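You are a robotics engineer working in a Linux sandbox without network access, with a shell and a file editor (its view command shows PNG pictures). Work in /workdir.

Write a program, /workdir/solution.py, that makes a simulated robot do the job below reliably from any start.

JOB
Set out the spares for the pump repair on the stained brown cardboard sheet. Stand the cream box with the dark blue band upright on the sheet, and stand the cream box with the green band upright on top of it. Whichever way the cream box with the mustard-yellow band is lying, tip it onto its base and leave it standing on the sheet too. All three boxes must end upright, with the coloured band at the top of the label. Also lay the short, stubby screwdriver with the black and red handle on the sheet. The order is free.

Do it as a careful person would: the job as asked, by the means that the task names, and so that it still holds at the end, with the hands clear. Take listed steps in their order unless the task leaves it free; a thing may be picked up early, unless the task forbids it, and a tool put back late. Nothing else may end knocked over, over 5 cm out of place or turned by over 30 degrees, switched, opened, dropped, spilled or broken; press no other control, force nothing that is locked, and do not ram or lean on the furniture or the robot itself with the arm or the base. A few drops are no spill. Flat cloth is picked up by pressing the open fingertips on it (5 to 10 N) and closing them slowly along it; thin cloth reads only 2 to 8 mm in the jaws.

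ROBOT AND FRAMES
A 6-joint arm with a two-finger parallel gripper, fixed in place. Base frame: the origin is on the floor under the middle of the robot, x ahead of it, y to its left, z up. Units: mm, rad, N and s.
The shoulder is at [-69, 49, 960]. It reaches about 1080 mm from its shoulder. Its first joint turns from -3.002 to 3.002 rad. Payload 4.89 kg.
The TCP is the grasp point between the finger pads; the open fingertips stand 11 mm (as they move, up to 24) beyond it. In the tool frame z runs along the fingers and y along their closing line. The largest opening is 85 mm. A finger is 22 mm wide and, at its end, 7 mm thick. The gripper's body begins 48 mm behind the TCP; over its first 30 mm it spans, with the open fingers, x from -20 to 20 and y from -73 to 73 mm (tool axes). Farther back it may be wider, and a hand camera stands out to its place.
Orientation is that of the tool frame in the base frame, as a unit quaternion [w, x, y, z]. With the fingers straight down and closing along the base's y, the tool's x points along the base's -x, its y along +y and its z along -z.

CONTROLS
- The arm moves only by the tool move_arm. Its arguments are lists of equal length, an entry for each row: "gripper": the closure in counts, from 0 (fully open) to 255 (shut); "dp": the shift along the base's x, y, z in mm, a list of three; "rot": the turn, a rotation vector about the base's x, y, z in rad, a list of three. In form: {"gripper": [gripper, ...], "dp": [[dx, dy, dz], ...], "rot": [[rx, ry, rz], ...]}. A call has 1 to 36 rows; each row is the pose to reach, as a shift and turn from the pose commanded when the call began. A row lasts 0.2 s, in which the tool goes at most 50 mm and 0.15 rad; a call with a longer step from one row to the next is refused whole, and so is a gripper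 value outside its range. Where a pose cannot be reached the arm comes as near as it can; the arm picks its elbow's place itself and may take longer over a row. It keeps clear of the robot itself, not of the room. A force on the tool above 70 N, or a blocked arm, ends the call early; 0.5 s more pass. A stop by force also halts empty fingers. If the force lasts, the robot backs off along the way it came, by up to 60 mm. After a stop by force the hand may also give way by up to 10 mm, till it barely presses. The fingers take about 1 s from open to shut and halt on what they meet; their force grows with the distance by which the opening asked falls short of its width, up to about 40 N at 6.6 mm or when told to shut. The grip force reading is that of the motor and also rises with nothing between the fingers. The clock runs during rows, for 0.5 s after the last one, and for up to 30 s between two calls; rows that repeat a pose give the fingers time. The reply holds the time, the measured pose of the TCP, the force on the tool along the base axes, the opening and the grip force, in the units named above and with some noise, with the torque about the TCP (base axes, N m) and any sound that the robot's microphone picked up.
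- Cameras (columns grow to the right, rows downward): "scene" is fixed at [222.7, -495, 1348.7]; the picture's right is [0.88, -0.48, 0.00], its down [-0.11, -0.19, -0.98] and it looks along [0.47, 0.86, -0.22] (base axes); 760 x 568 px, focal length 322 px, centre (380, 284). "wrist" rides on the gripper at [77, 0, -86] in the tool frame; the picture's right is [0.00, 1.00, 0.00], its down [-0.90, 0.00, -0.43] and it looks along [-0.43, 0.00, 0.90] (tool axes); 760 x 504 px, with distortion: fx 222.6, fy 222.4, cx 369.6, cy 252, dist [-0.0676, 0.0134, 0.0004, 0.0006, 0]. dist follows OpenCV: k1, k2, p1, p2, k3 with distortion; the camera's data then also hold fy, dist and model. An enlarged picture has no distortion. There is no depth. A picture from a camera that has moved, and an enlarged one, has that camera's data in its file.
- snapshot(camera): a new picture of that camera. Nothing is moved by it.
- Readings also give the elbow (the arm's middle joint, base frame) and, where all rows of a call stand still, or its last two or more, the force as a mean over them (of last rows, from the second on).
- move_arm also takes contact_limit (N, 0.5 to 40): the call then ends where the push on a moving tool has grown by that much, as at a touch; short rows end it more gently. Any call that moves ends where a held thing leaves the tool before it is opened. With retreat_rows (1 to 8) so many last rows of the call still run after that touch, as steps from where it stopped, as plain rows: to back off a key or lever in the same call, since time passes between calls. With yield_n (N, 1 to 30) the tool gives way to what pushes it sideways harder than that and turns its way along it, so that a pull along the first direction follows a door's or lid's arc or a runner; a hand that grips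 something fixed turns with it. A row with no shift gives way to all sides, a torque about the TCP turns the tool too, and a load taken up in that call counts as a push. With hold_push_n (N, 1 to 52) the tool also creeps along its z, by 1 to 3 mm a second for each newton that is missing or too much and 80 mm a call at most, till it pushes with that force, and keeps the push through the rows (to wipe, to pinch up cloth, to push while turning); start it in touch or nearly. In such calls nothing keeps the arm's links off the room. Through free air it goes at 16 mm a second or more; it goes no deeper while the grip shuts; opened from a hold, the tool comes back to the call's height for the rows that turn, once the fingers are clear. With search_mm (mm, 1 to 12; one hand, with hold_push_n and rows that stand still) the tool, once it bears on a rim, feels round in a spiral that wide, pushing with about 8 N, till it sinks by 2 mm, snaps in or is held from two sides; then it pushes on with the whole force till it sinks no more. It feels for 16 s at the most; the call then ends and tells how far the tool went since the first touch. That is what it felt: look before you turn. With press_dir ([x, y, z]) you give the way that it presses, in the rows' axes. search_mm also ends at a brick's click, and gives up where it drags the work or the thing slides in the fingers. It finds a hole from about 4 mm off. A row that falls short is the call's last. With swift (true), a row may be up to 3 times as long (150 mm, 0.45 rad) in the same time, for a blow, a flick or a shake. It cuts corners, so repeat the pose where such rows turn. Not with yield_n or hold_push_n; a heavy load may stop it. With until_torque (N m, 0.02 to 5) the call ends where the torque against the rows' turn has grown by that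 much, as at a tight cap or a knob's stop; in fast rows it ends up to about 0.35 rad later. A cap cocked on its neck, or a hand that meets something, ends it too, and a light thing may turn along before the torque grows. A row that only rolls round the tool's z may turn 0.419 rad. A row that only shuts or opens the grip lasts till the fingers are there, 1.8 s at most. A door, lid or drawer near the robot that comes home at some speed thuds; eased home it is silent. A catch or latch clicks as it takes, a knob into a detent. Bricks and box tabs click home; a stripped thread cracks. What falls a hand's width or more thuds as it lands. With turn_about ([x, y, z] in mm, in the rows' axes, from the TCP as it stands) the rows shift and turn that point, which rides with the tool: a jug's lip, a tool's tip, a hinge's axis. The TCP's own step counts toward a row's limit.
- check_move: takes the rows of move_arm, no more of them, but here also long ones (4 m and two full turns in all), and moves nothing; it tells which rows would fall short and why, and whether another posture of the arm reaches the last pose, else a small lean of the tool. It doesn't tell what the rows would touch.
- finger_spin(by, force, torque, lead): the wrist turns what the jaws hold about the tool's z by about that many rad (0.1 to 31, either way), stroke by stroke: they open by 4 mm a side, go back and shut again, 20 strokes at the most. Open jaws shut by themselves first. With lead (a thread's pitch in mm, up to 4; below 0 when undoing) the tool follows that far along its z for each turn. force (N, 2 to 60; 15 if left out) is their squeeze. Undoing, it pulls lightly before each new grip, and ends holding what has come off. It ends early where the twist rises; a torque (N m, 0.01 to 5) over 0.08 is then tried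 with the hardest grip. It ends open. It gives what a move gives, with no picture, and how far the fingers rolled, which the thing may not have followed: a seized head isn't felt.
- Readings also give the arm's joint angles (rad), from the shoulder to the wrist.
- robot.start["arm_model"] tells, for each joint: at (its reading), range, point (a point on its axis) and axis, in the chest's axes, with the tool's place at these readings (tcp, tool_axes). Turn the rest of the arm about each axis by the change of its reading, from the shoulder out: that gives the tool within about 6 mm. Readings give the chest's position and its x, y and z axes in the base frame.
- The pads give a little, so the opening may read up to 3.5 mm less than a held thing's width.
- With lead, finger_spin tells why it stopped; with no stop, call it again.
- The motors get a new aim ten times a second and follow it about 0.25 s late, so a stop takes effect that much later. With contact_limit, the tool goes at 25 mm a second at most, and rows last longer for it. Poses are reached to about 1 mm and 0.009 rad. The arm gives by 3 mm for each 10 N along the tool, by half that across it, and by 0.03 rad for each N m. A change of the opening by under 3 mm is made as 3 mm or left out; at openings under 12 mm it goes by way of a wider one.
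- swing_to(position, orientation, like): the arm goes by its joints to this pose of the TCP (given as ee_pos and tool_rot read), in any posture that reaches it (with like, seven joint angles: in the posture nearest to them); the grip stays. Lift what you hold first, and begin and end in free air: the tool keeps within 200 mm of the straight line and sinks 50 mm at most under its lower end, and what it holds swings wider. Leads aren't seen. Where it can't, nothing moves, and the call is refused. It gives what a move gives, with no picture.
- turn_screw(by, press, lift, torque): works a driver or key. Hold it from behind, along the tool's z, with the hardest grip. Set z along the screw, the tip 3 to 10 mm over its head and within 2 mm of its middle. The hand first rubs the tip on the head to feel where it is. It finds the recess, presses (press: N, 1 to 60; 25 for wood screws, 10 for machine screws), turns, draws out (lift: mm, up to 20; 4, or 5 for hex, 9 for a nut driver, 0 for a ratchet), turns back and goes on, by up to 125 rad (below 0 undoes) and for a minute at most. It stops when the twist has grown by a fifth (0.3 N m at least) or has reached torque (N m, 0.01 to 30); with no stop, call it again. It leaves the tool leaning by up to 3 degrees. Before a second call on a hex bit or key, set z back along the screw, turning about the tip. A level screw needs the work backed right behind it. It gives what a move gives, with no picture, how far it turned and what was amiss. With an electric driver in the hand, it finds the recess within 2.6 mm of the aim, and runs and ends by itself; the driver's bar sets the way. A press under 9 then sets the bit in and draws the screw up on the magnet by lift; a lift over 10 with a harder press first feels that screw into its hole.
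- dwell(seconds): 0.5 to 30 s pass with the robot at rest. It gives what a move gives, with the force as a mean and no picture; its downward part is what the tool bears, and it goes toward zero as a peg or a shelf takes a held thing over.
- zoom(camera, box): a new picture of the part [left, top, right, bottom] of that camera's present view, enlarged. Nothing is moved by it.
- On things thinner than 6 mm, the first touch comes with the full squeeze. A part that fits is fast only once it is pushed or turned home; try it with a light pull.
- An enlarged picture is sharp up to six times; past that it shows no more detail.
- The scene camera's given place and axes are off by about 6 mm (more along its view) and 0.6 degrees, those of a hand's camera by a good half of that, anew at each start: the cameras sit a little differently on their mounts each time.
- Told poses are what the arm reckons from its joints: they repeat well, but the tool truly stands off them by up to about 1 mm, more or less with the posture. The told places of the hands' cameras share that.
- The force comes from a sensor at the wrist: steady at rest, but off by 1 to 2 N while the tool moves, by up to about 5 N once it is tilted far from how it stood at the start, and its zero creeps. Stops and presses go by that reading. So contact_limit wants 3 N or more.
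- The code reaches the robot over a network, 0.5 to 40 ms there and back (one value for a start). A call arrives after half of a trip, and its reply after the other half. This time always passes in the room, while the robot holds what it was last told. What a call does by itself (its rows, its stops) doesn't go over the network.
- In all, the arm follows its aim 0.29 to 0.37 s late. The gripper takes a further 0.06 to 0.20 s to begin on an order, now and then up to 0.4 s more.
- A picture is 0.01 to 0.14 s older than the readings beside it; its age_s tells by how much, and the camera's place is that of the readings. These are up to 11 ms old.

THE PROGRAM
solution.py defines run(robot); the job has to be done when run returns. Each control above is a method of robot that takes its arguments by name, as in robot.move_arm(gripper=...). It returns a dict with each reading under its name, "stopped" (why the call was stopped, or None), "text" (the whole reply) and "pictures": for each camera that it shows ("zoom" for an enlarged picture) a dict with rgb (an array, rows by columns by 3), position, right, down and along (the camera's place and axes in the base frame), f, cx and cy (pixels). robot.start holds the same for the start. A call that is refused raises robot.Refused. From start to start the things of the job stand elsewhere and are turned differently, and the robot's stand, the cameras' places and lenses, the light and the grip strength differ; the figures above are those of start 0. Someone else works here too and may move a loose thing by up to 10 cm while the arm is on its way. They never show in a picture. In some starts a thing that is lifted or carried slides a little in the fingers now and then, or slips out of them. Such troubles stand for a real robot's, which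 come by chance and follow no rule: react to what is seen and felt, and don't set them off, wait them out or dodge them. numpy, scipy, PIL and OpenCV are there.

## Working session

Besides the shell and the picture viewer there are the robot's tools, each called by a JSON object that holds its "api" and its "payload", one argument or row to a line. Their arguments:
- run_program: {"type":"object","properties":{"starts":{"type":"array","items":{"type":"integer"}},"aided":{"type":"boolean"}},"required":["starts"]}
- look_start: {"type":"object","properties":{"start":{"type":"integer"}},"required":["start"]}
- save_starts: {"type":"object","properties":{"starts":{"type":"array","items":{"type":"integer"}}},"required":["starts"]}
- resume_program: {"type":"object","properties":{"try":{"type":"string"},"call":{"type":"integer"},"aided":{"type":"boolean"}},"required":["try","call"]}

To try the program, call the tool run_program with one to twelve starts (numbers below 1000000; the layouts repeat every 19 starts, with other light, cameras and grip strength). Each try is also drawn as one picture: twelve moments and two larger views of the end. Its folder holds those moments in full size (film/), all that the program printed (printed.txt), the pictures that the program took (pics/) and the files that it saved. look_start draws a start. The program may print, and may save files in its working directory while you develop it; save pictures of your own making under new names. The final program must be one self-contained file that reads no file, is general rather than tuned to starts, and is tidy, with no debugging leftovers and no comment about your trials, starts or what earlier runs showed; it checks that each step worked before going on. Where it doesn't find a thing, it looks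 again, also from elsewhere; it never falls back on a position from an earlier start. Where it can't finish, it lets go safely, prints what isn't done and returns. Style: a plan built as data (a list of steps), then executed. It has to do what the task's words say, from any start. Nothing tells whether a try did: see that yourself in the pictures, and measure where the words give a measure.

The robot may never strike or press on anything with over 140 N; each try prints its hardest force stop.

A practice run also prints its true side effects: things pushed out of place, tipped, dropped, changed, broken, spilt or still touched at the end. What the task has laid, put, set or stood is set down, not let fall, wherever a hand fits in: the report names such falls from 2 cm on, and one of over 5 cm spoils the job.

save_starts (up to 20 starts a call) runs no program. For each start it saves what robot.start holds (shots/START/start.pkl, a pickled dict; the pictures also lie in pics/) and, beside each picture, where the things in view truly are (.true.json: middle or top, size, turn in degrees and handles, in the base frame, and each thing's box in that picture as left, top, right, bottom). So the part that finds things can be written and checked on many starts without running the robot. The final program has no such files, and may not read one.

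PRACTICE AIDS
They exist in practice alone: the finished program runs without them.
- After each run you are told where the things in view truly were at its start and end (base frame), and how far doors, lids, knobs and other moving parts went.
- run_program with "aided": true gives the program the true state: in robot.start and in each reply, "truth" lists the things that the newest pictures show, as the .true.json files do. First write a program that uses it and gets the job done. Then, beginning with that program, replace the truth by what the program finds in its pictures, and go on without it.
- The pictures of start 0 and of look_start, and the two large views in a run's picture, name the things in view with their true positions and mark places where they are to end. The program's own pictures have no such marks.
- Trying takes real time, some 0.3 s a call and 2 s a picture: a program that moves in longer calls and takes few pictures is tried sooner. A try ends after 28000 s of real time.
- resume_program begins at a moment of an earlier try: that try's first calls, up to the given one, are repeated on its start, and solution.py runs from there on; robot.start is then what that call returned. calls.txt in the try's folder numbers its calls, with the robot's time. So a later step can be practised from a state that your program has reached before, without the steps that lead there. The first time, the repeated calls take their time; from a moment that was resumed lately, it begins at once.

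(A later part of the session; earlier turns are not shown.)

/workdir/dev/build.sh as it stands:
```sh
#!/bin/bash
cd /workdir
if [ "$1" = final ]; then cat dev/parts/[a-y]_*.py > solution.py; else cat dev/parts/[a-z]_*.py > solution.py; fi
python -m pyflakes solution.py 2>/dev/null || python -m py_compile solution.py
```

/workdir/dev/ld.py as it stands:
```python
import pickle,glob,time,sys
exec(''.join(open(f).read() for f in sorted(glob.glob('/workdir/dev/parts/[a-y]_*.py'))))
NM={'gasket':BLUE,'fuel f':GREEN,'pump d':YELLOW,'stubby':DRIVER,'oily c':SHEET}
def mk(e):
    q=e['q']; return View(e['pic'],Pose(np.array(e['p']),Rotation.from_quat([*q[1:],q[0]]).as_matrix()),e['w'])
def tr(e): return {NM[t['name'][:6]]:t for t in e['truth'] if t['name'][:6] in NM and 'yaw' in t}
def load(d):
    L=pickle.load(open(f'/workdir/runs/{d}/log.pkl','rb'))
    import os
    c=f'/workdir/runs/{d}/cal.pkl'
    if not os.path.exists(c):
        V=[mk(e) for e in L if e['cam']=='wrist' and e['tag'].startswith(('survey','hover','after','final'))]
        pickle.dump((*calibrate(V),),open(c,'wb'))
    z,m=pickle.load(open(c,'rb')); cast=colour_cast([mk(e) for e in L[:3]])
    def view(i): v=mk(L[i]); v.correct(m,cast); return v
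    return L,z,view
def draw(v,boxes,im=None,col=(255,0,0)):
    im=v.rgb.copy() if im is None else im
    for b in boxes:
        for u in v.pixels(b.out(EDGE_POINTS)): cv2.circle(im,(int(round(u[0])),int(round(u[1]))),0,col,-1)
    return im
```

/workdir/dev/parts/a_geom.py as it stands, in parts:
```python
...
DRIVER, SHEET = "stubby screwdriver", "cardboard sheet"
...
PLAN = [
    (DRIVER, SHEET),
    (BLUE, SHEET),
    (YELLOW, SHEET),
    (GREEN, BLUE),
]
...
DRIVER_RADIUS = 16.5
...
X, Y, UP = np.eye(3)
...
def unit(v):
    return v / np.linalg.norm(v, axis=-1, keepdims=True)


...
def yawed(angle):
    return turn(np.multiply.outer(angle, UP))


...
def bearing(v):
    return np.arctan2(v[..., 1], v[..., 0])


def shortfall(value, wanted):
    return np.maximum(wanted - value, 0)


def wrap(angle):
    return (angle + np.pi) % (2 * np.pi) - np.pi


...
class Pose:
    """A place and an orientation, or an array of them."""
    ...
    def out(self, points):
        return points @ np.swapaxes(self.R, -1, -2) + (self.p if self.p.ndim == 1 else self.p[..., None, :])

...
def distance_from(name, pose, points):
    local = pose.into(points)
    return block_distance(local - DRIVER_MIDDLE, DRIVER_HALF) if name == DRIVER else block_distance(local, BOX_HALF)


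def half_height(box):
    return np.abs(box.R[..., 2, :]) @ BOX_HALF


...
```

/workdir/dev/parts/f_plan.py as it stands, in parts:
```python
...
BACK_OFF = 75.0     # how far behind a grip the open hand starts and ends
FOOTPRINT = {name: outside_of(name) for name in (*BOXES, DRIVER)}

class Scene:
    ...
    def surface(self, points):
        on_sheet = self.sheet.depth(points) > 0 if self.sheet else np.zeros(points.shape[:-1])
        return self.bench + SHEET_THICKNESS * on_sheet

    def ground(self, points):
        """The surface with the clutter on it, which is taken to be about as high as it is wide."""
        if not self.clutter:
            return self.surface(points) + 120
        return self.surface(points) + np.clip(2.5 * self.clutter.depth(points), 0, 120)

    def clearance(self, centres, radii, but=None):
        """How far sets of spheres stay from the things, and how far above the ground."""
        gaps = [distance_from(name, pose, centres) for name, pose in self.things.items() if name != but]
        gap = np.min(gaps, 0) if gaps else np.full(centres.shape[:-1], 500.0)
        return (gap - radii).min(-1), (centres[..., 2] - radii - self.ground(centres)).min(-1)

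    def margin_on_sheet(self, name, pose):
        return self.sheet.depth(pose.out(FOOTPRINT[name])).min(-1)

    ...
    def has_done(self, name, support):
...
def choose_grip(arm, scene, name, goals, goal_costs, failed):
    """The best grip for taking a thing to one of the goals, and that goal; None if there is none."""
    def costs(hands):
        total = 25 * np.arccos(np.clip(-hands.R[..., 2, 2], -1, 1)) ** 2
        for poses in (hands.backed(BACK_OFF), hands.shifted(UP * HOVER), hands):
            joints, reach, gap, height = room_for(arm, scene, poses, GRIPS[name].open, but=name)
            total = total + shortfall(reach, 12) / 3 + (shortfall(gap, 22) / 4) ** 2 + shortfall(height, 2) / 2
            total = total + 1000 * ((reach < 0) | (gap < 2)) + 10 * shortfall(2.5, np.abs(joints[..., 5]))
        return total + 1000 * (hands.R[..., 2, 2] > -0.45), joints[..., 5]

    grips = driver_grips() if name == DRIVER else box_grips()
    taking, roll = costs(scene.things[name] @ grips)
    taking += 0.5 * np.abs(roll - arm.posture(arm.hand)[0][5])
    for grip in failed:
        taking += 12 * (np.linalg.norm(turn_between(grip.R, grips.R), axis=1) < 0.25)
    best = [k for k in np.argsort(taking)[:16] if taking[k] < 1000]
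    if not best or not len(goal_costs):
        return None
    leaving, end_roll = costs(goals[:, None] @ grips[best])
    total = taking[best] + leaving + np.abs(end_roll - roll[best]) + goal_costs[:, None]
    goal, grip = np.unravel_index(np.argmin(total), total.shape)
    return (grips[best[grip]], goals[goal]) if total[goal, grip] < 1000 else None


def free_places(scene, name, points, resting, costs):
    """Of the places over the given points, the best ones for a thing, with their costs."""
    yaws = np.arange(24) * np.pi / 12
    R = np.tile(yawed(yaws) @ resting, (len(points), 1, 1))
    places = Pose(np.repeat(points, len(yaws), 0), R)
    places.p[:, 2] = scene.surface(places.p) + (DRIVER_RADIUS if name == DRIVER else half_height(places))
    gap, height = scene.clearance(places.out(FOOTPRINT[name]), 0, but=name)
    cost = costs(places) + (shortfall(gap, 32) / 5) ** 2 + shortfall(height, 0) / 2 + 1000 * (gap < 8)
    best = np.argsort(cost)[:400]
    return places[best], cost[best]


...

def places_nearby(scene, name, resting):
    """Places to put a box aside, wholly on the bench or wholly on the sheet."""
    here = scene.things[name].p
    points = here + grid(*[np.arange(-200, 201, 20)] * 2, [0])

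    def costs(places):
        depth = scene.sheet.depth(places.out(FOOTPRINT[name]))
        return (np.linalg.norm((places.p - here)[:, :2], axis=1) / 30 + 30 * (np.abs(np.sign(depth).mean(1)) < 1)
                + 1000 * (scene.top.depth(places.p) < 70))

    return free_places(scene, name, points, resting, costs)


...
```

```bash
cd /workdir; python - <<'E'
p='dev/parts/f_plan.py'; s=open(p).read()
a=s.index('def free_places'); b=s.index('def places_nearby')
s=s[:a]+'''def crowding(gap):
    return (shortfall(gap, 32) / 5) ** 2 + IMPOSSIBLE * (gap < 8)


def free_places(scene, name, points, resting, costs):
    """Places for a thing over the given points, a few headings at each, with their costs."""
    yaws = np.arange(36) * np.pi / 18
    places = Pose(np.repeat(points, len(yaws), 0), np.tile(yawed(yaws) @ resting, (len(points), 1, 1)))
    places.p[:, 2] = scene.surface(places.p) + (DRIVER_RADIUS if name == DRIVER else half_height(places))
    gap, height = scene.clearance(places.out(FOOTPRINT[name]), 0, but=name)
    cost = costs(places) + crowding(gap) + shortfall(height, 0) / 2
    best = (np.argsort(cost.reshape(len(points), -1))[:, :3] + len(yaws) * np.arange(len(points))[:, None]).ravel()
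    best = best[np.argsort(cost[best])[:350]]
    return places[best], cost[best]


def places_on_sheet(scene, name, root):
    """Places well within the sheet that leave room for what is still to come. Labels face the
    robot, and the far end is filled first, so that nothing is carried over what is set out."""
    points = scene.sheet.points(30, stride=3)
    middle = points.mean(0)
    waiting = [thing for thing, support in PLAN if support == SHEET and not scene.has_done(thing, SHEET)]
    onward = unit((middle - np.mean([pose.p for pose in scene.things.values()], 0)) * [1, 1, 0])

    def places_for(thing):
        def costs(places):
            margin = scene.margin_on_sheet(thing, places)
            askew = 0 if thing == DRIVER else wrap(bearing(places.R[..., 1]) - bearing(middle - root))
            ahead = (places.p - middle) @ onward if thing == name else 0
            return (shortfall(margin, 25) / 3) ** 2 + IMPOSSIBLE * (margin < 4) + 6 * askew ** 2 - ahead / 40

        return free_places(scene, thing, points, np.eye(3), costs)

    places, cost = places_for(name)
    for thing in set(waiting) - {name}:
        later, later_cost = places_for(thing)
        outlines = later.out(FOOTPRINT[thing][FOOTPRINT[thing][:, 2] == FOOTPRINT[thing][:, 2].min()]) + UP * 10
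        cost += [min((later_cost + crowding(distance_from(name, places[k], outlines).min(1))).min(), 100)
                 for k in range(len(cost))]
    return places, cost


'''+s[b:]
s=s.replace("1000 * (","IMPOSSIBLE * (").replace("< 1000","< IMPOSSIBLE")
s=s.replace("FOOTPRINT = {","IMPOSSIBLE = 1000   # the cost of what must not be chosen\nFOOTPRINT = {")
s=s.replace("    if not best or not len(goal_costs):","    if not best:")
open(p,'w').write(s)
E
python dev/t_plan.py 0 1 2 3 4 5 6 7 8 9 10 11 12 13 14 15 16 17 18 | cut -c1-150
```

```text
start 0
  stubby s uv( 101, -80) yaw  110 margin 24 gap 364 lean 18/18 cam·u -0.8/-0.9 [n21 r45 g55 h77/280/448][n22 r32 g157 h38/39/42] 1.4+1.3s
  blue-ban uv( -64, -53) yaw  -60 margin 20 gap 45 lean 0/0 cam·u -1.0/-1.0 [n19 r46 g33 h96/229/293][n22 r80 g36 h38/55/148] 1.0+2.0s
  yellow-b uv( -95,  42) yaw  -60 margin 19 gap 14 lean 45/45 cam·u -0.7/-0.7 [n12 r94 g33 h111/164/179][n19 r84 g14 h33/39/54] 0.5+2.1s
  green-ba uv( -64, -53) yaw  -60 margin 20 gap 0 lean 0/0 cam·u -1.0/-1.0 [n14 r82 g33 h132/168/178][n23 r106 g36 h38/47/148] 0.0+2.2s
start 1
  stubby s uv(  48, -80) yaw  -50 margin 25 gap 364 lean 0/0 cam·u -0.3/-1.0 [n17 r128 g49 h80/286/478][n19 r75 g217 h38/39/42] 1.5+1.5s
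  blue-ban uv( -64, -53) yaw  -60 margin 20 gap 45 lean 0/0 cam·u -1.0/-1.0 [n18 r82 g33 h98/233/294][n23 r63 g36 h38/46/148] 1.1+2.1s
  yellow-b uv( -95,  42) yaw  -60 margin 19 gap 14 lean 45/45 cam·u -0.7/-0.7 [n12 r85 g33 h111/164/179][n19 r91 g14 h35/38/47] 0.6+2.3s
  green-ba uv( -64, -53) yaw  -60 margin 20 gap 0 lean 0/0 cam·u -1.0/-1.0 [n14 r98 g33 h132/171/178][n23 r71 g34 h38/48/148] 0.0+2.0s
start 2
  stubby s uv( 101, -80) yaw  110 margin 24 gap 365 lean 0/0 cam·u -0.4/-0.9 [n21 r106 g46 h80/279/468][n18 r111 g53 h37/40/41] 1.7+1.7s
  blue-ban uv( -64, -53) yaw  -60 margin 20 gap 45 lean 0/0 cam·u -1.0/-1.0 [n19 r155 g33 h98/229/294][n23 r121 g35 h38/44/148] 1.1+2.1s
  yellow-b uv( -95,  42) yaw  -60 margin 19 gap 14 lean 45/45 cam·u -0.7/-0.7 [n13 r107 g33 h111/160/179][n19 r89 g14 h33/39/48] 0.6+2.1s
  green-ba uv( -64, -53) yaw  -60 margin 20 gap 0 lean 0/0 cam·u -1.0/-1.0 [n13 r92 g33 h132/164/180][n23 r126 g34 h38/48/148] 0.0+2.1s
start 3
  stubby s uv( 101, -80) yaw  110 margin 24 gap 365 lean 0/0 cam·u -0.1/0.9 [n22 r26 g49 h80/306/514][n24 r37 g57 h38/39/43] 1.6+1.5s
  blue-ban uv( -64, -53) yaw  -60 margin 20 gap 45 lean 0/0 cam·u 1.0/1.0 [n19 r102 g33 h98/228/294][n23 r139 g36 h38/44/148] 1.1+2.1s
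  yellow-b uv( -95,  42) yaw  -60 margin 19 gap 14 lean 45/45 cam·u 0.7/0.7 [n12 r99 g33 h104/167/180][n19 r90 g14 h33/39/50] 0.6+2.0s
  green-ba uv( -64, -53) yaw  -60 margin 20 gap 0 lean 0/0 cam·u 1.0/1.0 [n13 r95 g33 h133/167/179][n23 r153 g34 h38/48/148] 0.0+2.0s
start 4
  stubby s uv(  95, -85) yaw  130 margin 25 gap 361 lean 0/0 cam·u 0.7/-1.0 [n20 r13 g49 h80/278/451][n27 r24 g76 h38/39/43] 1.5+1.5s
  blue-ban uv( -64, -53) yaw  -60 margin 20 gap 41 lean 0/0 cam·u -1.0/-1.0 [n19 r155 g33 h99/228/295][n23 r121 g35 h38/44/148] 1.2+2.1s
  yellow-b uv( -95,  42) yaw  -60 margin 19 gap 14 lean 45/45 cam·u -0.7/-0.7 [n13 r107 g33 h111/160/179][n19 r89 g14 h33/39/48] 0.6+2.2s
  green-ba uv( -64, -53) yaw  -60 margin 20 gap 0 lean 0/0 cam·u -1.0/-1.0 [n13 r92 g33 h132/164/180][n23 r126 g34 h38/48/148] 0.0+2.2s
start 5
  stubby s uv(  48, -80) yaw  -50 margin 25 gap 363 lean 0/0 cam·u -0.7/-1.0 [n20 r31 g49 h80/299/509][n15 r43 g167 h38/39/42] 1.6+1.6s
  blue-ban uv( -64, -53) yaw  -60 margin 20 gap 45 lean 0/0 cam·u -1.0/-1.0 [n18 r46 g33 h99/232/295][n22 r80 g36 h38/55/148] 1.1+2.2s
  yellow-b uv( -95,  42) yaw  -60 margin 19 gap 14 lean 45/45 cam·u -0.7/-0.7 [n12 r94 g33 h111/164/179][n19 r84 g14 h33/39/54] 0.5+2.1s
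  green-ba uv( -64, -53) yaw  -60 margin 20 gap 0 lean 0/0 cam·u -1.0/-1.0 [n14 r82 g33 h132/168/178][n23 r106 g36 h38/47/148] 0.0+2.0s
start 6
  stubby s uv(  95, -85) yaw  130 margin 25 gap 360 lean 0/0 cam·u 0.4/-1.0 [n18 r109 g49 h80/296/511][n23 r107 g113 h38/40/42] 1.6+1.5s
  blue-ban uv( -64, -53) yaw  -60 margin 20 gap 41 lean 0/0 cam·u -1.0/-1.0 [n19 r109 g33 h99/228/295][n22 r60 g35 h38/52/148] 1.1+2.1s
  yellow-b uv( -95,  42) yaw  -60 margin 19 gap 14 lean 45/45 cam·u -0.7/-0.7 [n13 r95 g33 h111/161/179][n19 r89 g14 h37/40/52] 0.6+2.1s
  green-ba uv( -64, -53) yaw  -60 margin 20 gap 0 lean 0/0 cam·u -1.0/-1.0 [n14 r94 g33 h132/171/178][n23 r71 g34 h38/48/148] 0.0+2.1s
start 7
  stubby s uv(  95, -85) yaw  130 margin 25 gap 359 lean 9/9 cam·u -0.6/-1.0 [n17 r45 g49 h80/255/428][n19 r46 g229 h38/39/42] 1.6+1.5s
  blue-ban uv( -64, -53) yaw  -60 margin 20 gap 41 lean 0/0 cam·u -1.0/-1.0 [n18 r142 g33 h97/233/293][n23 r117 g35 h38/44/148] 1.2+2.2s
  yellow-b uv( -95,  42) yaw  -60 margin 19 gap 14 lean 45/45 cam·u -0.7/-0.7 [n12 r101 g33 h111/165/179][n19 r90 g14 h35/38/47] 0.7+2.2s
  green-ba uv( -64, -53) yaw  -60 margin 20 gap 0 lean 0/0 cam·u -1.0/-1.0 [n13 r96 g33 h132/167/180][n23 r126 g36 h38/47/148] 0.0+2.2s
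start 8
  stubby s uv( 101, -80) yaw  110 margin 24 gap 363 lean 13/13 cam·u -1.0/-0.9 [n19 r32 g52 h79/295/511][n19 r25 g197 h38/39/42] 1.7+1.5s
  blue-ban uv( -64, -53) yaw  -60 margin 20 gap 45 lean 0/0 cam·u -1.0/-1.0 [n18 r112 g33 h95/230/294][n23 r150 g35 h37/49/148] 1.1+2.1s
  yellow-b uv( -95,  42) yaw  -60 margin 19 gap 14 lean 45/45 cam·u -0.7/-0.7 [n12 r104 g33 h111/164/179][n19 r89 g14 h36/40/48] 0.6+2.2s
  green-ba uv( -64, -53) yaw  -60 margin 20 gap 0 lean 0/0 cam·u -1.0/-1.0 [n13 r95 g33 h132/169/180][n23 r157 g36 h38/47/148] 0.0+2.1s
start 9
  stubby s uv(  48, -80) yaw  -50 margin 25 gap 363 lean 9/9 cam·u -0.5/-1.0 [n18 r23 g49 h80/270/428][n22 r45 g44 h38/39/43] 1.5+1.6s
  blue-ban uv( -64, -53) yaw  -60 margin 20 gap 45 lean 0/0 cam·u -1.0/-1.0 [n18 r73 g33 h98/231/294][n23 r107 g35 h38/44/148] 1.1+2.1s
  yellow-b uv( -95,  42) yaw  -60 margin 19 gap 14 lean 45/45 cam·u -0.7/-0.7 [n12 r92 g33 h111/165/179][n19 r95 g14 h31/39/51] 0.6+2.1s
  green-ba uv( -64, -53) yaw  -60 margin 20 gap 0 lean 0/0 cam·u -1.0/-1.0 [n13 r103 g33 h132/168/180][n23 r133 g36 h38/47/148] 0.0+2.2s
start 10
  stubby s uv(  48, -37) yaw  -90 margin 24 gap 348 lean 0/0 cam·u 0.9/0.7 [n23 r59 g49 h80/307/496][n17 r69 g66 h37/40/40] 1.7+1.5s
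  blue-ban uv( -64, -53) yaw  -60 margin 20 gap 31 lean 0/0 cam·u 1.0/1.0 [n17 r45 g33 h98/232/293][n23 r80 g31 h38/49/148] 1.2+2.2s
  yellow-b uv( -95,  42) yaw  -60 margin 19 gap 14 lean 45/45 cam·u 0.7/0.7 [n13 r94 g33 h104/162/177][n19 r92 g14 h34/39/48] 0.6+2.3s
  green-ba uv( -64, -53) yaw  -60 margin 20 gap 0 lean 0/0 cam·u 1.0/1.0 [n13 r85 g33 h133/167/179][n23 r106 g36 h38/47/148] 0.0+2.2s
start 11
  stubby s uv( 101, -80) yaw  110 margin 24 gap 365 lean 0/0 cam·u 0.4/0.9 [n19 r124 g49 h80/295/500][n20 r124 g75 h38/39/42] 1.6+1.6s
  blue-ban uv( -64, -53) yaw  -60 margin 20 gap 45 lean 0/0 cam·u 1.0/1.0 [n19 r114 g33 h98/229/294][n23 r114 g35 h38/44/148] 1.1+2.2s
  yellow-b uv( -95,  42) yaw  -60 margin 19 gap 14 lean 45/45 cam·u 0.7/0.7 [n12 r93 g33 h104/164/177][n19 r95 g14 h35/39/47] 0.6+2.3s
  green-ba uv( -64, -53) yaw  -60 margin 20 gap 0 lean 0/0 cam·u 1.0/1.0 [n14 r101 g33 h133/173/179][n23 r128 g34 h38/48/148] 0.0+2.3s
start 12
  stubby s uv(  95, -85) yaw  130 margin 25 gap 360 lean 18/18 cam·u -0.8/-1.0 [n20 r41 g55 h77/295/489][n24 r28 g106 h38/40/43] 1.6+1.6s
  blue-ban uv( -64, -53) yaw  -60 margin 20 gap 41 lean 0/0 cam·u -1.0/-1.0 [n18 r88 g33 h97/231/292][n23 r124 g36 h38/46/148] 1.2+2.3s
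  yellow-b uv( -95,  42) yaw  -60 margin 19 gap 14 lean 45/45 cam·u -0.7/-0.7 [n12 r95 g33 h111/164/179][n19 r92 g14 h34/39/49] 0.6+2.2s
  green-ba uv( -64, -53) yaw  -60 margin 20 gap 0 lean 0/0 cam·u -1.0/-1.0 [n14 r98 g33 h132/173/178][n23 r152 g34 h38/48/148] 0.0+2.2s
start 13
  stubby s uv(  95, -85) yaw  130 margin 25 gap 360 lean 0/0 cam·u -0.3/-1.0 [n16 r129 g49 h80/263/450][n20 r128 g142 h38/39/42] 1.7+1.6s
  blue-ban uv( -64, -53) yaw  -60 margin 20 gap 41 lean 0/0 cam·u -1.0/-1.0 [n19 r133 g33 h98/227/294][n23 r91 g36 h38/46/148] 1.2+2.3s
  yellow-b uv( -95,  42) yaw  -60 margin 19 gap 14 lean 45/45 cam·u -0.7/-0.7 [n12 r104 g33 h111/164/179][n19 r89 g14 h35/38/47] 0.6+2.0s
  green-ba uv( -64, -53) yaw  -60 margin 20 gap 0 lean 0/0 cam·u -1.0/-1.0 [n14 r94 g33 h132/171/178][n23 r97 g34 h38/48/148] 0.0+2.1s
start 14
  stubby s uv(  48, -80) yaw  -50 margin 25 gap 364 lean 0/0 cam·u -0.9/-1.0 [n19 r78 g49 h80/299/520][n22 r132 g51 h38/39/43] 1.7+1.6s
  blue-ban uv( -64, -53) yaw  -60 margin 20 gap 45 lean 0/0 cam·u -1.0/-1.0 [n18 r137 g33 h97/232/294][n23 r96 g36 h38/44/148] 1.2+2.1s
  yellow-b uv( -95,  42) yaw  -60 margin 19 gap 14 lean 45/45 cam·u -0.7/-0.7 [n12 r110 g33 h111/164/179][n19 r89 g14 h35/38/47] 0.6+2.1s
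  green-ba uv( -64, -53) yaw  -60 margin 20 gap 0 lean 0/0 cam·u -1.0/-1.0 [n14 r92 g33 h132/171/178][n23 r98 g34 h38/48/148] 0.0+2.2s
start 15
  stubby s uv( 101, -80) yaw  110 margin 24 gap 364 lean 0/0 cam·u -1.0/-0.9 [n16 r135 g49 h80/263/446][n20 r133 g130 h38/39/42] 1.6+1.6s
  blue-ban uv( -64, -53) yaw  -60 margin 20 gap 45 lean 0/0 cam·u -1.0/-1.0 [n19 r137 g33 h98/229/294][n23 r91 g35 h38/45/148] 1.2+2.1s
  yellow-b uv( -95,  42) yaw  -60 margin 19 gap 14 lean 45/45 cam·u -0.7/-0.7 [n12 r104 g33 h111/164/179][n19 r89 g14 h35/38/47] 0.6+2.2s
  green-ba uv( -64, -53) yaw  -60 margin 20 gap 0 lean 0/0 cam·u -1.0/-1.0 [n14 r94 g33 h132/171/178][n23 r97 g34 h38/48/148] 0.0+2.1s
start 16
  stubby s uv( 101, -80) yaw  110 margin 24 gap 365 lean 0/0 cam·u 0.3/0.9 [n16 r140 g49 h80/274/484][n18 r151 g120 h38/39/42] 1.6+1.5s
  blue-ban uv( -64, -53) yaw  -60 margin 20 gap 45 lean 0/0 cam·u 1.0/1.0 [n19 r155 g33 h98/229/294][n23 r121 g35 h38/44/148] 1.1+2.2s
  yellow-b uv( -95,  42) yaw  -60 margin 19 gap 14 lean 45/45 cam·u 0.7/0.7 [n12 r107 g33 h104/164/177][n19 r89 g14 h35/39/52] 0.6+2.2s
  green-ba uv( -64, -53) yaw  -60 margin 20 gap 0 lean 0/0 cam·u 1.0/1.0 [n13 r93 g33 h132/167/179][n23 r126 g34 h38/48/148] 0.0+2.2s
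start 17
  stubby s uv( 101, -80) yaw  110 margin 24 gap 364 lean 0/0 cam·u -0.9/-0.9 [n17 r40 g49 h80/278/462][n25 r52 g124 h38/39/43] 1.5+1.5s
  blue-ban uv( -64, -53) yaw  -60 margin 20 gap 45 lean 0/0 cam·u -1.0/-1.0 [n19 r122 g33 h99/229/294][n22 r86 g36 h38/55/148] 1.2+2.1s
  yellow-b uv( -95,  42) yaw  -60 margin 19 gap 14 lean 45/45 cam·u -0.7/-0.7 [n13 r98 g33 h111/161/179][n19 r91 g14 h36/39/51] 0.6+2.1s
  green-ba uv( -64, -53) yaw  -60 margin 20 gap 0 lean 0/0 cam·u -1.0/-1.0 [n14 r96 g33 h132/172/179][n23 r99 g36 h38/47/148] 0.0+2.1s
start 18
  stubby s uv(  48, -80) yaw  -50 margin 25 gap 364 lean 10/10 cam·u -0.9/-1.0 [n17 r19 g51 h80/253/415][n21 r19 g161 h38/39/42] 1.6+1.5s
  blue-ban uv( -64, -53) yaw  -60 margin 20 gap 45 lean 0/0 cam·u -1.0/-1.0 [n17 r130 g33 h101/235/294][n23 r121 g35 h38/44/148] 1.2+2.1s
  yellow-b uv( -95,  42) yaw  -60 margin 19 gap 14 lean 45/45 cam·u -0.7/-0.7 [n13 r107 g33 h111/160/179][n19 r89 g14 h33/39/48] 0.6+2.1s
  green-ba uv( -64, -53) yaw  -60 margin 20 gap 0 lean 0/0 cam·u -1.0/-1.0 [n13 r92 g33 h132/164/180][n23 r126 g34 h38/48/148] 0.0+2.2s
```

```bash
cd /workdir; python - <<'E'
p='dev/parts/f_plan.py'; s=open(p).read()
a=s.index('def crowding'); b=s.index('def places_nearby')
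s=s[:a]+'''def crowding(name, places, other, poses):
    """The cost of too small a gap, for each of a thing's places and each of another's poses."""
    low = FOOTPRINT[other][:, 2] <= FOOTPRINT[other][:, 2].min()
    outlines = poses.out(FOOTPRINT[other] if len(poses.p) == 1 else FOOTPRINT[other][low] + UP * 10)
    gap = np.array([distance_from(name, places[k], outlines).min(1) for k in range(len(places.p))])
    return (shortfall(gap, 20 if DRIVER in (name, other) else 38) / 4) ** 2 + IMPOSSIBLE * (gap < 8)


def free_places(scene, name, points, resting, costs):
    """The best places for a thing over the given points, two headings at each, with their costs."""
    yaws = np.arange(36) * np.pi / 18
    places = Pose(np.repeat(points, len(yaws), 0), np.tile(yawed(yaws) @ resting, (len(points), 1, 1)))
    places.p[:, 2] = scene.surface(places.p) + (DRIVER_RADIUS if name == DRIVER else half_height(places))
    outlines = places.out(FOOTPRINT[name])
    cost = costs(places) + shortfall((outlines[..., 2] - scene.ground(outlines)).min(1), 0) / 2
    for other, pose in scene.things.items():
        cost += crowding(other, name, distance_from(other, pose, outlines).min(1)) * (other != name)
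    best = (np.argsort(cost.reshape(len(points), -1))[:, :2] + len(yaws) * np.arange(len(points))[:, None]).ravel()
    best = best[np.argsort(cost[best])[:220]]
    return places[best], cost[best]


def places_on_sheet(scene, name, root):
    """Places well within the sheet that leave room for what is still to come. Labels face the
    robot, and the far end is filled first, so that nothing is carried over what is set out."""
    points = scene.sheet.points(30, stride=4)
    middle = points.mean(0)
    onward = unit((middle - np.mean([pose.p for pose in scene.things.values()], 0)) * [1, 1, 0])

    def places_for(thing):
        def costs(places):
            margin = scene.margin_on_sheet(thing, places)
            askew = 0 if thing == DRIVER else wrap(bearing(places.R[..., 1]) - bearing(middle - root))
            ahead = (places.p - middle) @ onward if thing == name else 0
            return (shortfall(margin, 22) / 3) ** 2 + IMPOSSIBLE * (margin < 4) + 6 * askew ** 2 - ahead / 40

        return free_places(scene, thing, points, np.eye(3), costs)

    things = [name] + [other for other, on in PLAN if on == SHEET and other != name and not scene.has_done(other, on)]
    places, costs = zip(*[places_for(thing) for thing in things[:3]])
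    index = np.ix_(*[range(len(cost)) for cost in costs])
    later = sum((cost[k] for cost, k in zip(costs[1:], index[1:])), np.zeros(index[0].shape))
    for i, j in itertools.combinations(range(len(places)), 2):
        outlines = places[j].out(FOOTPRINT[things[j]])
        gaps = np.array([distance_from(things[i], places[i][k], outlines).min(1) for k in range(len(costs[i]))])
        later = later + crowding(things[i], things[j], gaps)[index[i], index[j]]
    return places[0], costs[0] + np.minimum(later.reshape(len(later), -1).min(1), 200)


'''+s[b:]
a=s.index('def crowding'); b=s.index('def free_places')
s=s[:a]+'''def crowding(name, other, gap):
    """The cost of too small a gap between two things; boxes need room for the fingers."""
    return (shortfall(gap, 20 if DRIVER in (name, other) else 38) / 4) ** 2 + IMPOSSIBLE * (gap < 8)


'''+s[b:]
open(p,'w').write(s)
E
python dev/t_plan.py 0 1 4 10 | cut -c1-150
```

```text
start 0
  stubby s uv( -57, -71) yaw  120 margin 21 gap 214 lean 18/18 cam·u -0.8/-1.0 [n21 r45 g55 h77/280/448][n19 r33 g121 h38/39/41] 1.6+1.5s
  blue-ban uv(  35, -49) yaw  -90 margin 22 gap 19 lean 0/0 cam·u -1.0/-0.7 [n16 r58 g33 h96/232/287][n26 r76 g20 h36/94/148] 0.8+1.9s
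  yellow-b uv( -78,  35) yaw  -60 margin 22 gap 39 lean 45/45 cam·u -0.7/-0.7 [n16 r94 g33 h111/155/181][n19 r91 g23 h37/38/47] 0.3+1.9s
  green-ba uv(  35, -49) yaw  -90 margin 22 gap 0 lean 0/0 cam·u -1.0/-0.7 [n13 r84 g33 h127/168/178][n28 r107 g35 h38/41/148] 0.0+1.9s
start 1
  stubby s uv( -57, -71) yaw  120 margin 21 gap 214 lean 0/0 cam·u -0.3/1.0 [n17 r128 g49 h80/286/478][n18 r52 g190 h38/39/42] 1.4+1.4s
  blue-ban uv(  35, -49) yaw  -90 margin 22 gap 19 lean 0/0 cam·u 1.0/0.7 [n16 r62 g33 h98/236/294][n26 r95 g20 h36/94/147] 0.8+1.9s
  yellow-b uv( -78,  35) yaw  -60 margin 22 gap 39 lean 45/45 cam·u 0.7/0.7 [n16 r101 g33 h104/155/181][n19 r90 g23 h36/38/44] 0.4+2.1s
  green-ba uv(  35, -49) yaw  -90 margin 22 gap 0 lean 0/0 cam·u 1.0/0.7 [n13 r97 g33 h128/168/179][n28 r28 g35 h38/41/148] 0.0+2.2s
start 4
  stubby s uv( -57, -71) yaw  120 margin 21 gap 215 lean 0/0 cam·u 0.7/-1.0 [n20 r13 g49 h80/278/451][n27 r24 g40 h38/39/43] 1.5+1.5s
  blue-ban uv(  35, -49) yaw  -90 margin 22 gap 19 lean 0/0 cam·u -1.0/-0.7 [n15 r134 g33 h99/238/291][n26 r175 g20 h36/94/148] 0.9+2.3s
  yellow-b uv( -78,  35) yaw  -60 margin 22 gap 39 lean 45/45 cam·u -0.7/-0.7 [n15 r107 g33 h111/162/180][n19 r89 g23 h37/38/43] 0.4+2.3s
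  green-ba uv(  35, -49) yaw  -90 margin 22 gap 0 lean 0/0 cam·u -1.0/-0.7 [n14 r90 g33 h127/167/178][n28 r83 g35 h38/41/148] 0.0+2.1s
start 10
  stubby s uv( -14,  28) yaw  120 margin 28 gap 228 lean 0/0 cam·u 0.9/-1.0 [n23 r59 g49 h80/307/496][n31 r66 g64 h36/40/41] 1.6+1.6s
  blue-ban uv(  35, -64) yaw  -60 margin 19 gap 23 lean 0/0 cam·u -1.0/-1.0 [n16 r46 g33 h99/231/295][n26 r79 g24 h38/46/148] 0.9+2.1s
  yellow-b uv( -92, -35) yaw  -60 margin 20 gap 29 lean 45/45 cam·u -0.7/-0.7 [n13 r94 g33 h111/161/178][n19 r91 g22 h36/39/46] 0.4+2.0s
  green-ba uv(  35, -64) yaw  -60 margin 19 gap 0 lean 0/0 cam·u -1.0/-1.0 [n14 r84 g33 h133/174/179][n28 r102 g36 h38/51/148] 0.0+2.0s
```

```bash
cd /workdir; dev/build.sh
```

```text
(no output)
```

{"api": "run_program", "payload": {
  "starts": [0,1],
  "aided": true
}}

```text
start 0: the program ran to its end; ended at 524 s after 257 calls; force stops 0; side effects: stubby tipped; picture: runs/006_start0/film.png
truly, at the start (base frame, mm): gasket set box middle [414.0, 717.0, 925.0], turned -45.0 degrees; oily cardboard sheet middle [681.0, 318.0, 764.0], turned -45.0 degrees; fuel filter box middle [403.0, 728.0, 815.0], turned -45.0 degrees; pump diaphragm box middle [485.0, 646.0, 805.0], turned -47.0 degrees; stubby screwdriver middle [766.0, 681.0, 776.0], turned 100.0 degrees
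truly, at the end (base frame, mm): gasket set box middle [660.0, 250.0, 821.0], turned -60.0 degrees; oily cardboard sheet middle [681.0, 318.0, 764.0], turned -45.0 degrees; fuel filter box middle [545.0, 616.0, 815.0], turned -44.0 degrees; pump diaphragm box middle [588.0, 363.0, 820.0], turned -60.0 degrees; stubby screwdriver middle [685.0, 359.0, 775.0], turned 128.0 degrees
truly, parts that move: oily pump rocker arm turns from 0 (shut) to 13 (open) degrees: -0 at the start, -0 to -0 on the way, -0 at the end; oily pump priming lever turns from 0 (shut) to 16 (open) degrees: -0 at the start, -0 to -0 on the way, -0 at the end
Looking again: the arm stopped short: stopped in row 6: the held thing left the tool; the commanded pose is now the measured one.
Looking again: the arm stopped short: stopped in row 10: the held thing left the tool; the commanded pose is now the measured one.
Looking again: the blue-band box is no longer where it was.
Looking again: the blue-band box is no longer where it was.
Looking again: the blue-band box is no longer where it was.
Looking again: the arm stopped short: stopped in row 23: the held thing left the tool; the commanded pose is now the measured one.
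Looking again: the green-band box is no longer where it was.
Looking again: the green-band box is no longer where it was.
Looking again: the green-band box is no longer where it was.
Not done: the green-band box is not set out on the blue-band box.

start 1: the program ran to its end; ended at 37 s after 19 calls; force stops 0; side effects: none; picture: runs/006_start1/film.png
truly, at the start (base frame, mm): gasket set box middle [273.0, 576.0, 925.0], turned -45.0 degrees; oily cardboard sheet middle [539.0, 176.0, 764.0], turned -45.0 degrees; fuel filter box middle [261.0, 587.0, 815.0], turned -45.0 degrees; pump diaphragm box middle [344.0, 505.0, 805.0], turned -47.0 degrees; stubby screwdriver middle [734.0, 442.0, 776.0], turned 26.0 degrees
truly, at the end (base frame, mm): gasket set box middle [273.0, 576.0, 925.0], turned -45.0 degrees; oily cardboard sheet middle [539.0, 176.0, 764.0], turned -45.0 degrees; fuel filter box middle [261.0, 587.0, 815.0], turned -45.0 degrees; pump diaphragm box middle [344.0, 505.0, 805.0], turned -47.0 degrees; stubby screwdriver middle [734.0, 442.0, 776.0], turned 26.0 degrees
truly, parts that move: oily pump rocker arm turns from 0 (shut) to 13 (open) degrees: -0 at the start, -0 to -0 on the way, -0 at the end; oily pump priming lever turns from 0 (shut) to 16 (open) degrees: -0 at the start, -0 to -0 on the way, -0 at the end
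Stopped: the arm stopped short: out of reach.
Not done: the stubby screwdriver is not set out on the cardboard sheet.
Not done: the blue-band box is not set out on the cardboard sheet.
Not done: the yellow-band box is not set out on the cardboard sheet.
Not done: the green-band box is not set out on the blue-band box.
```

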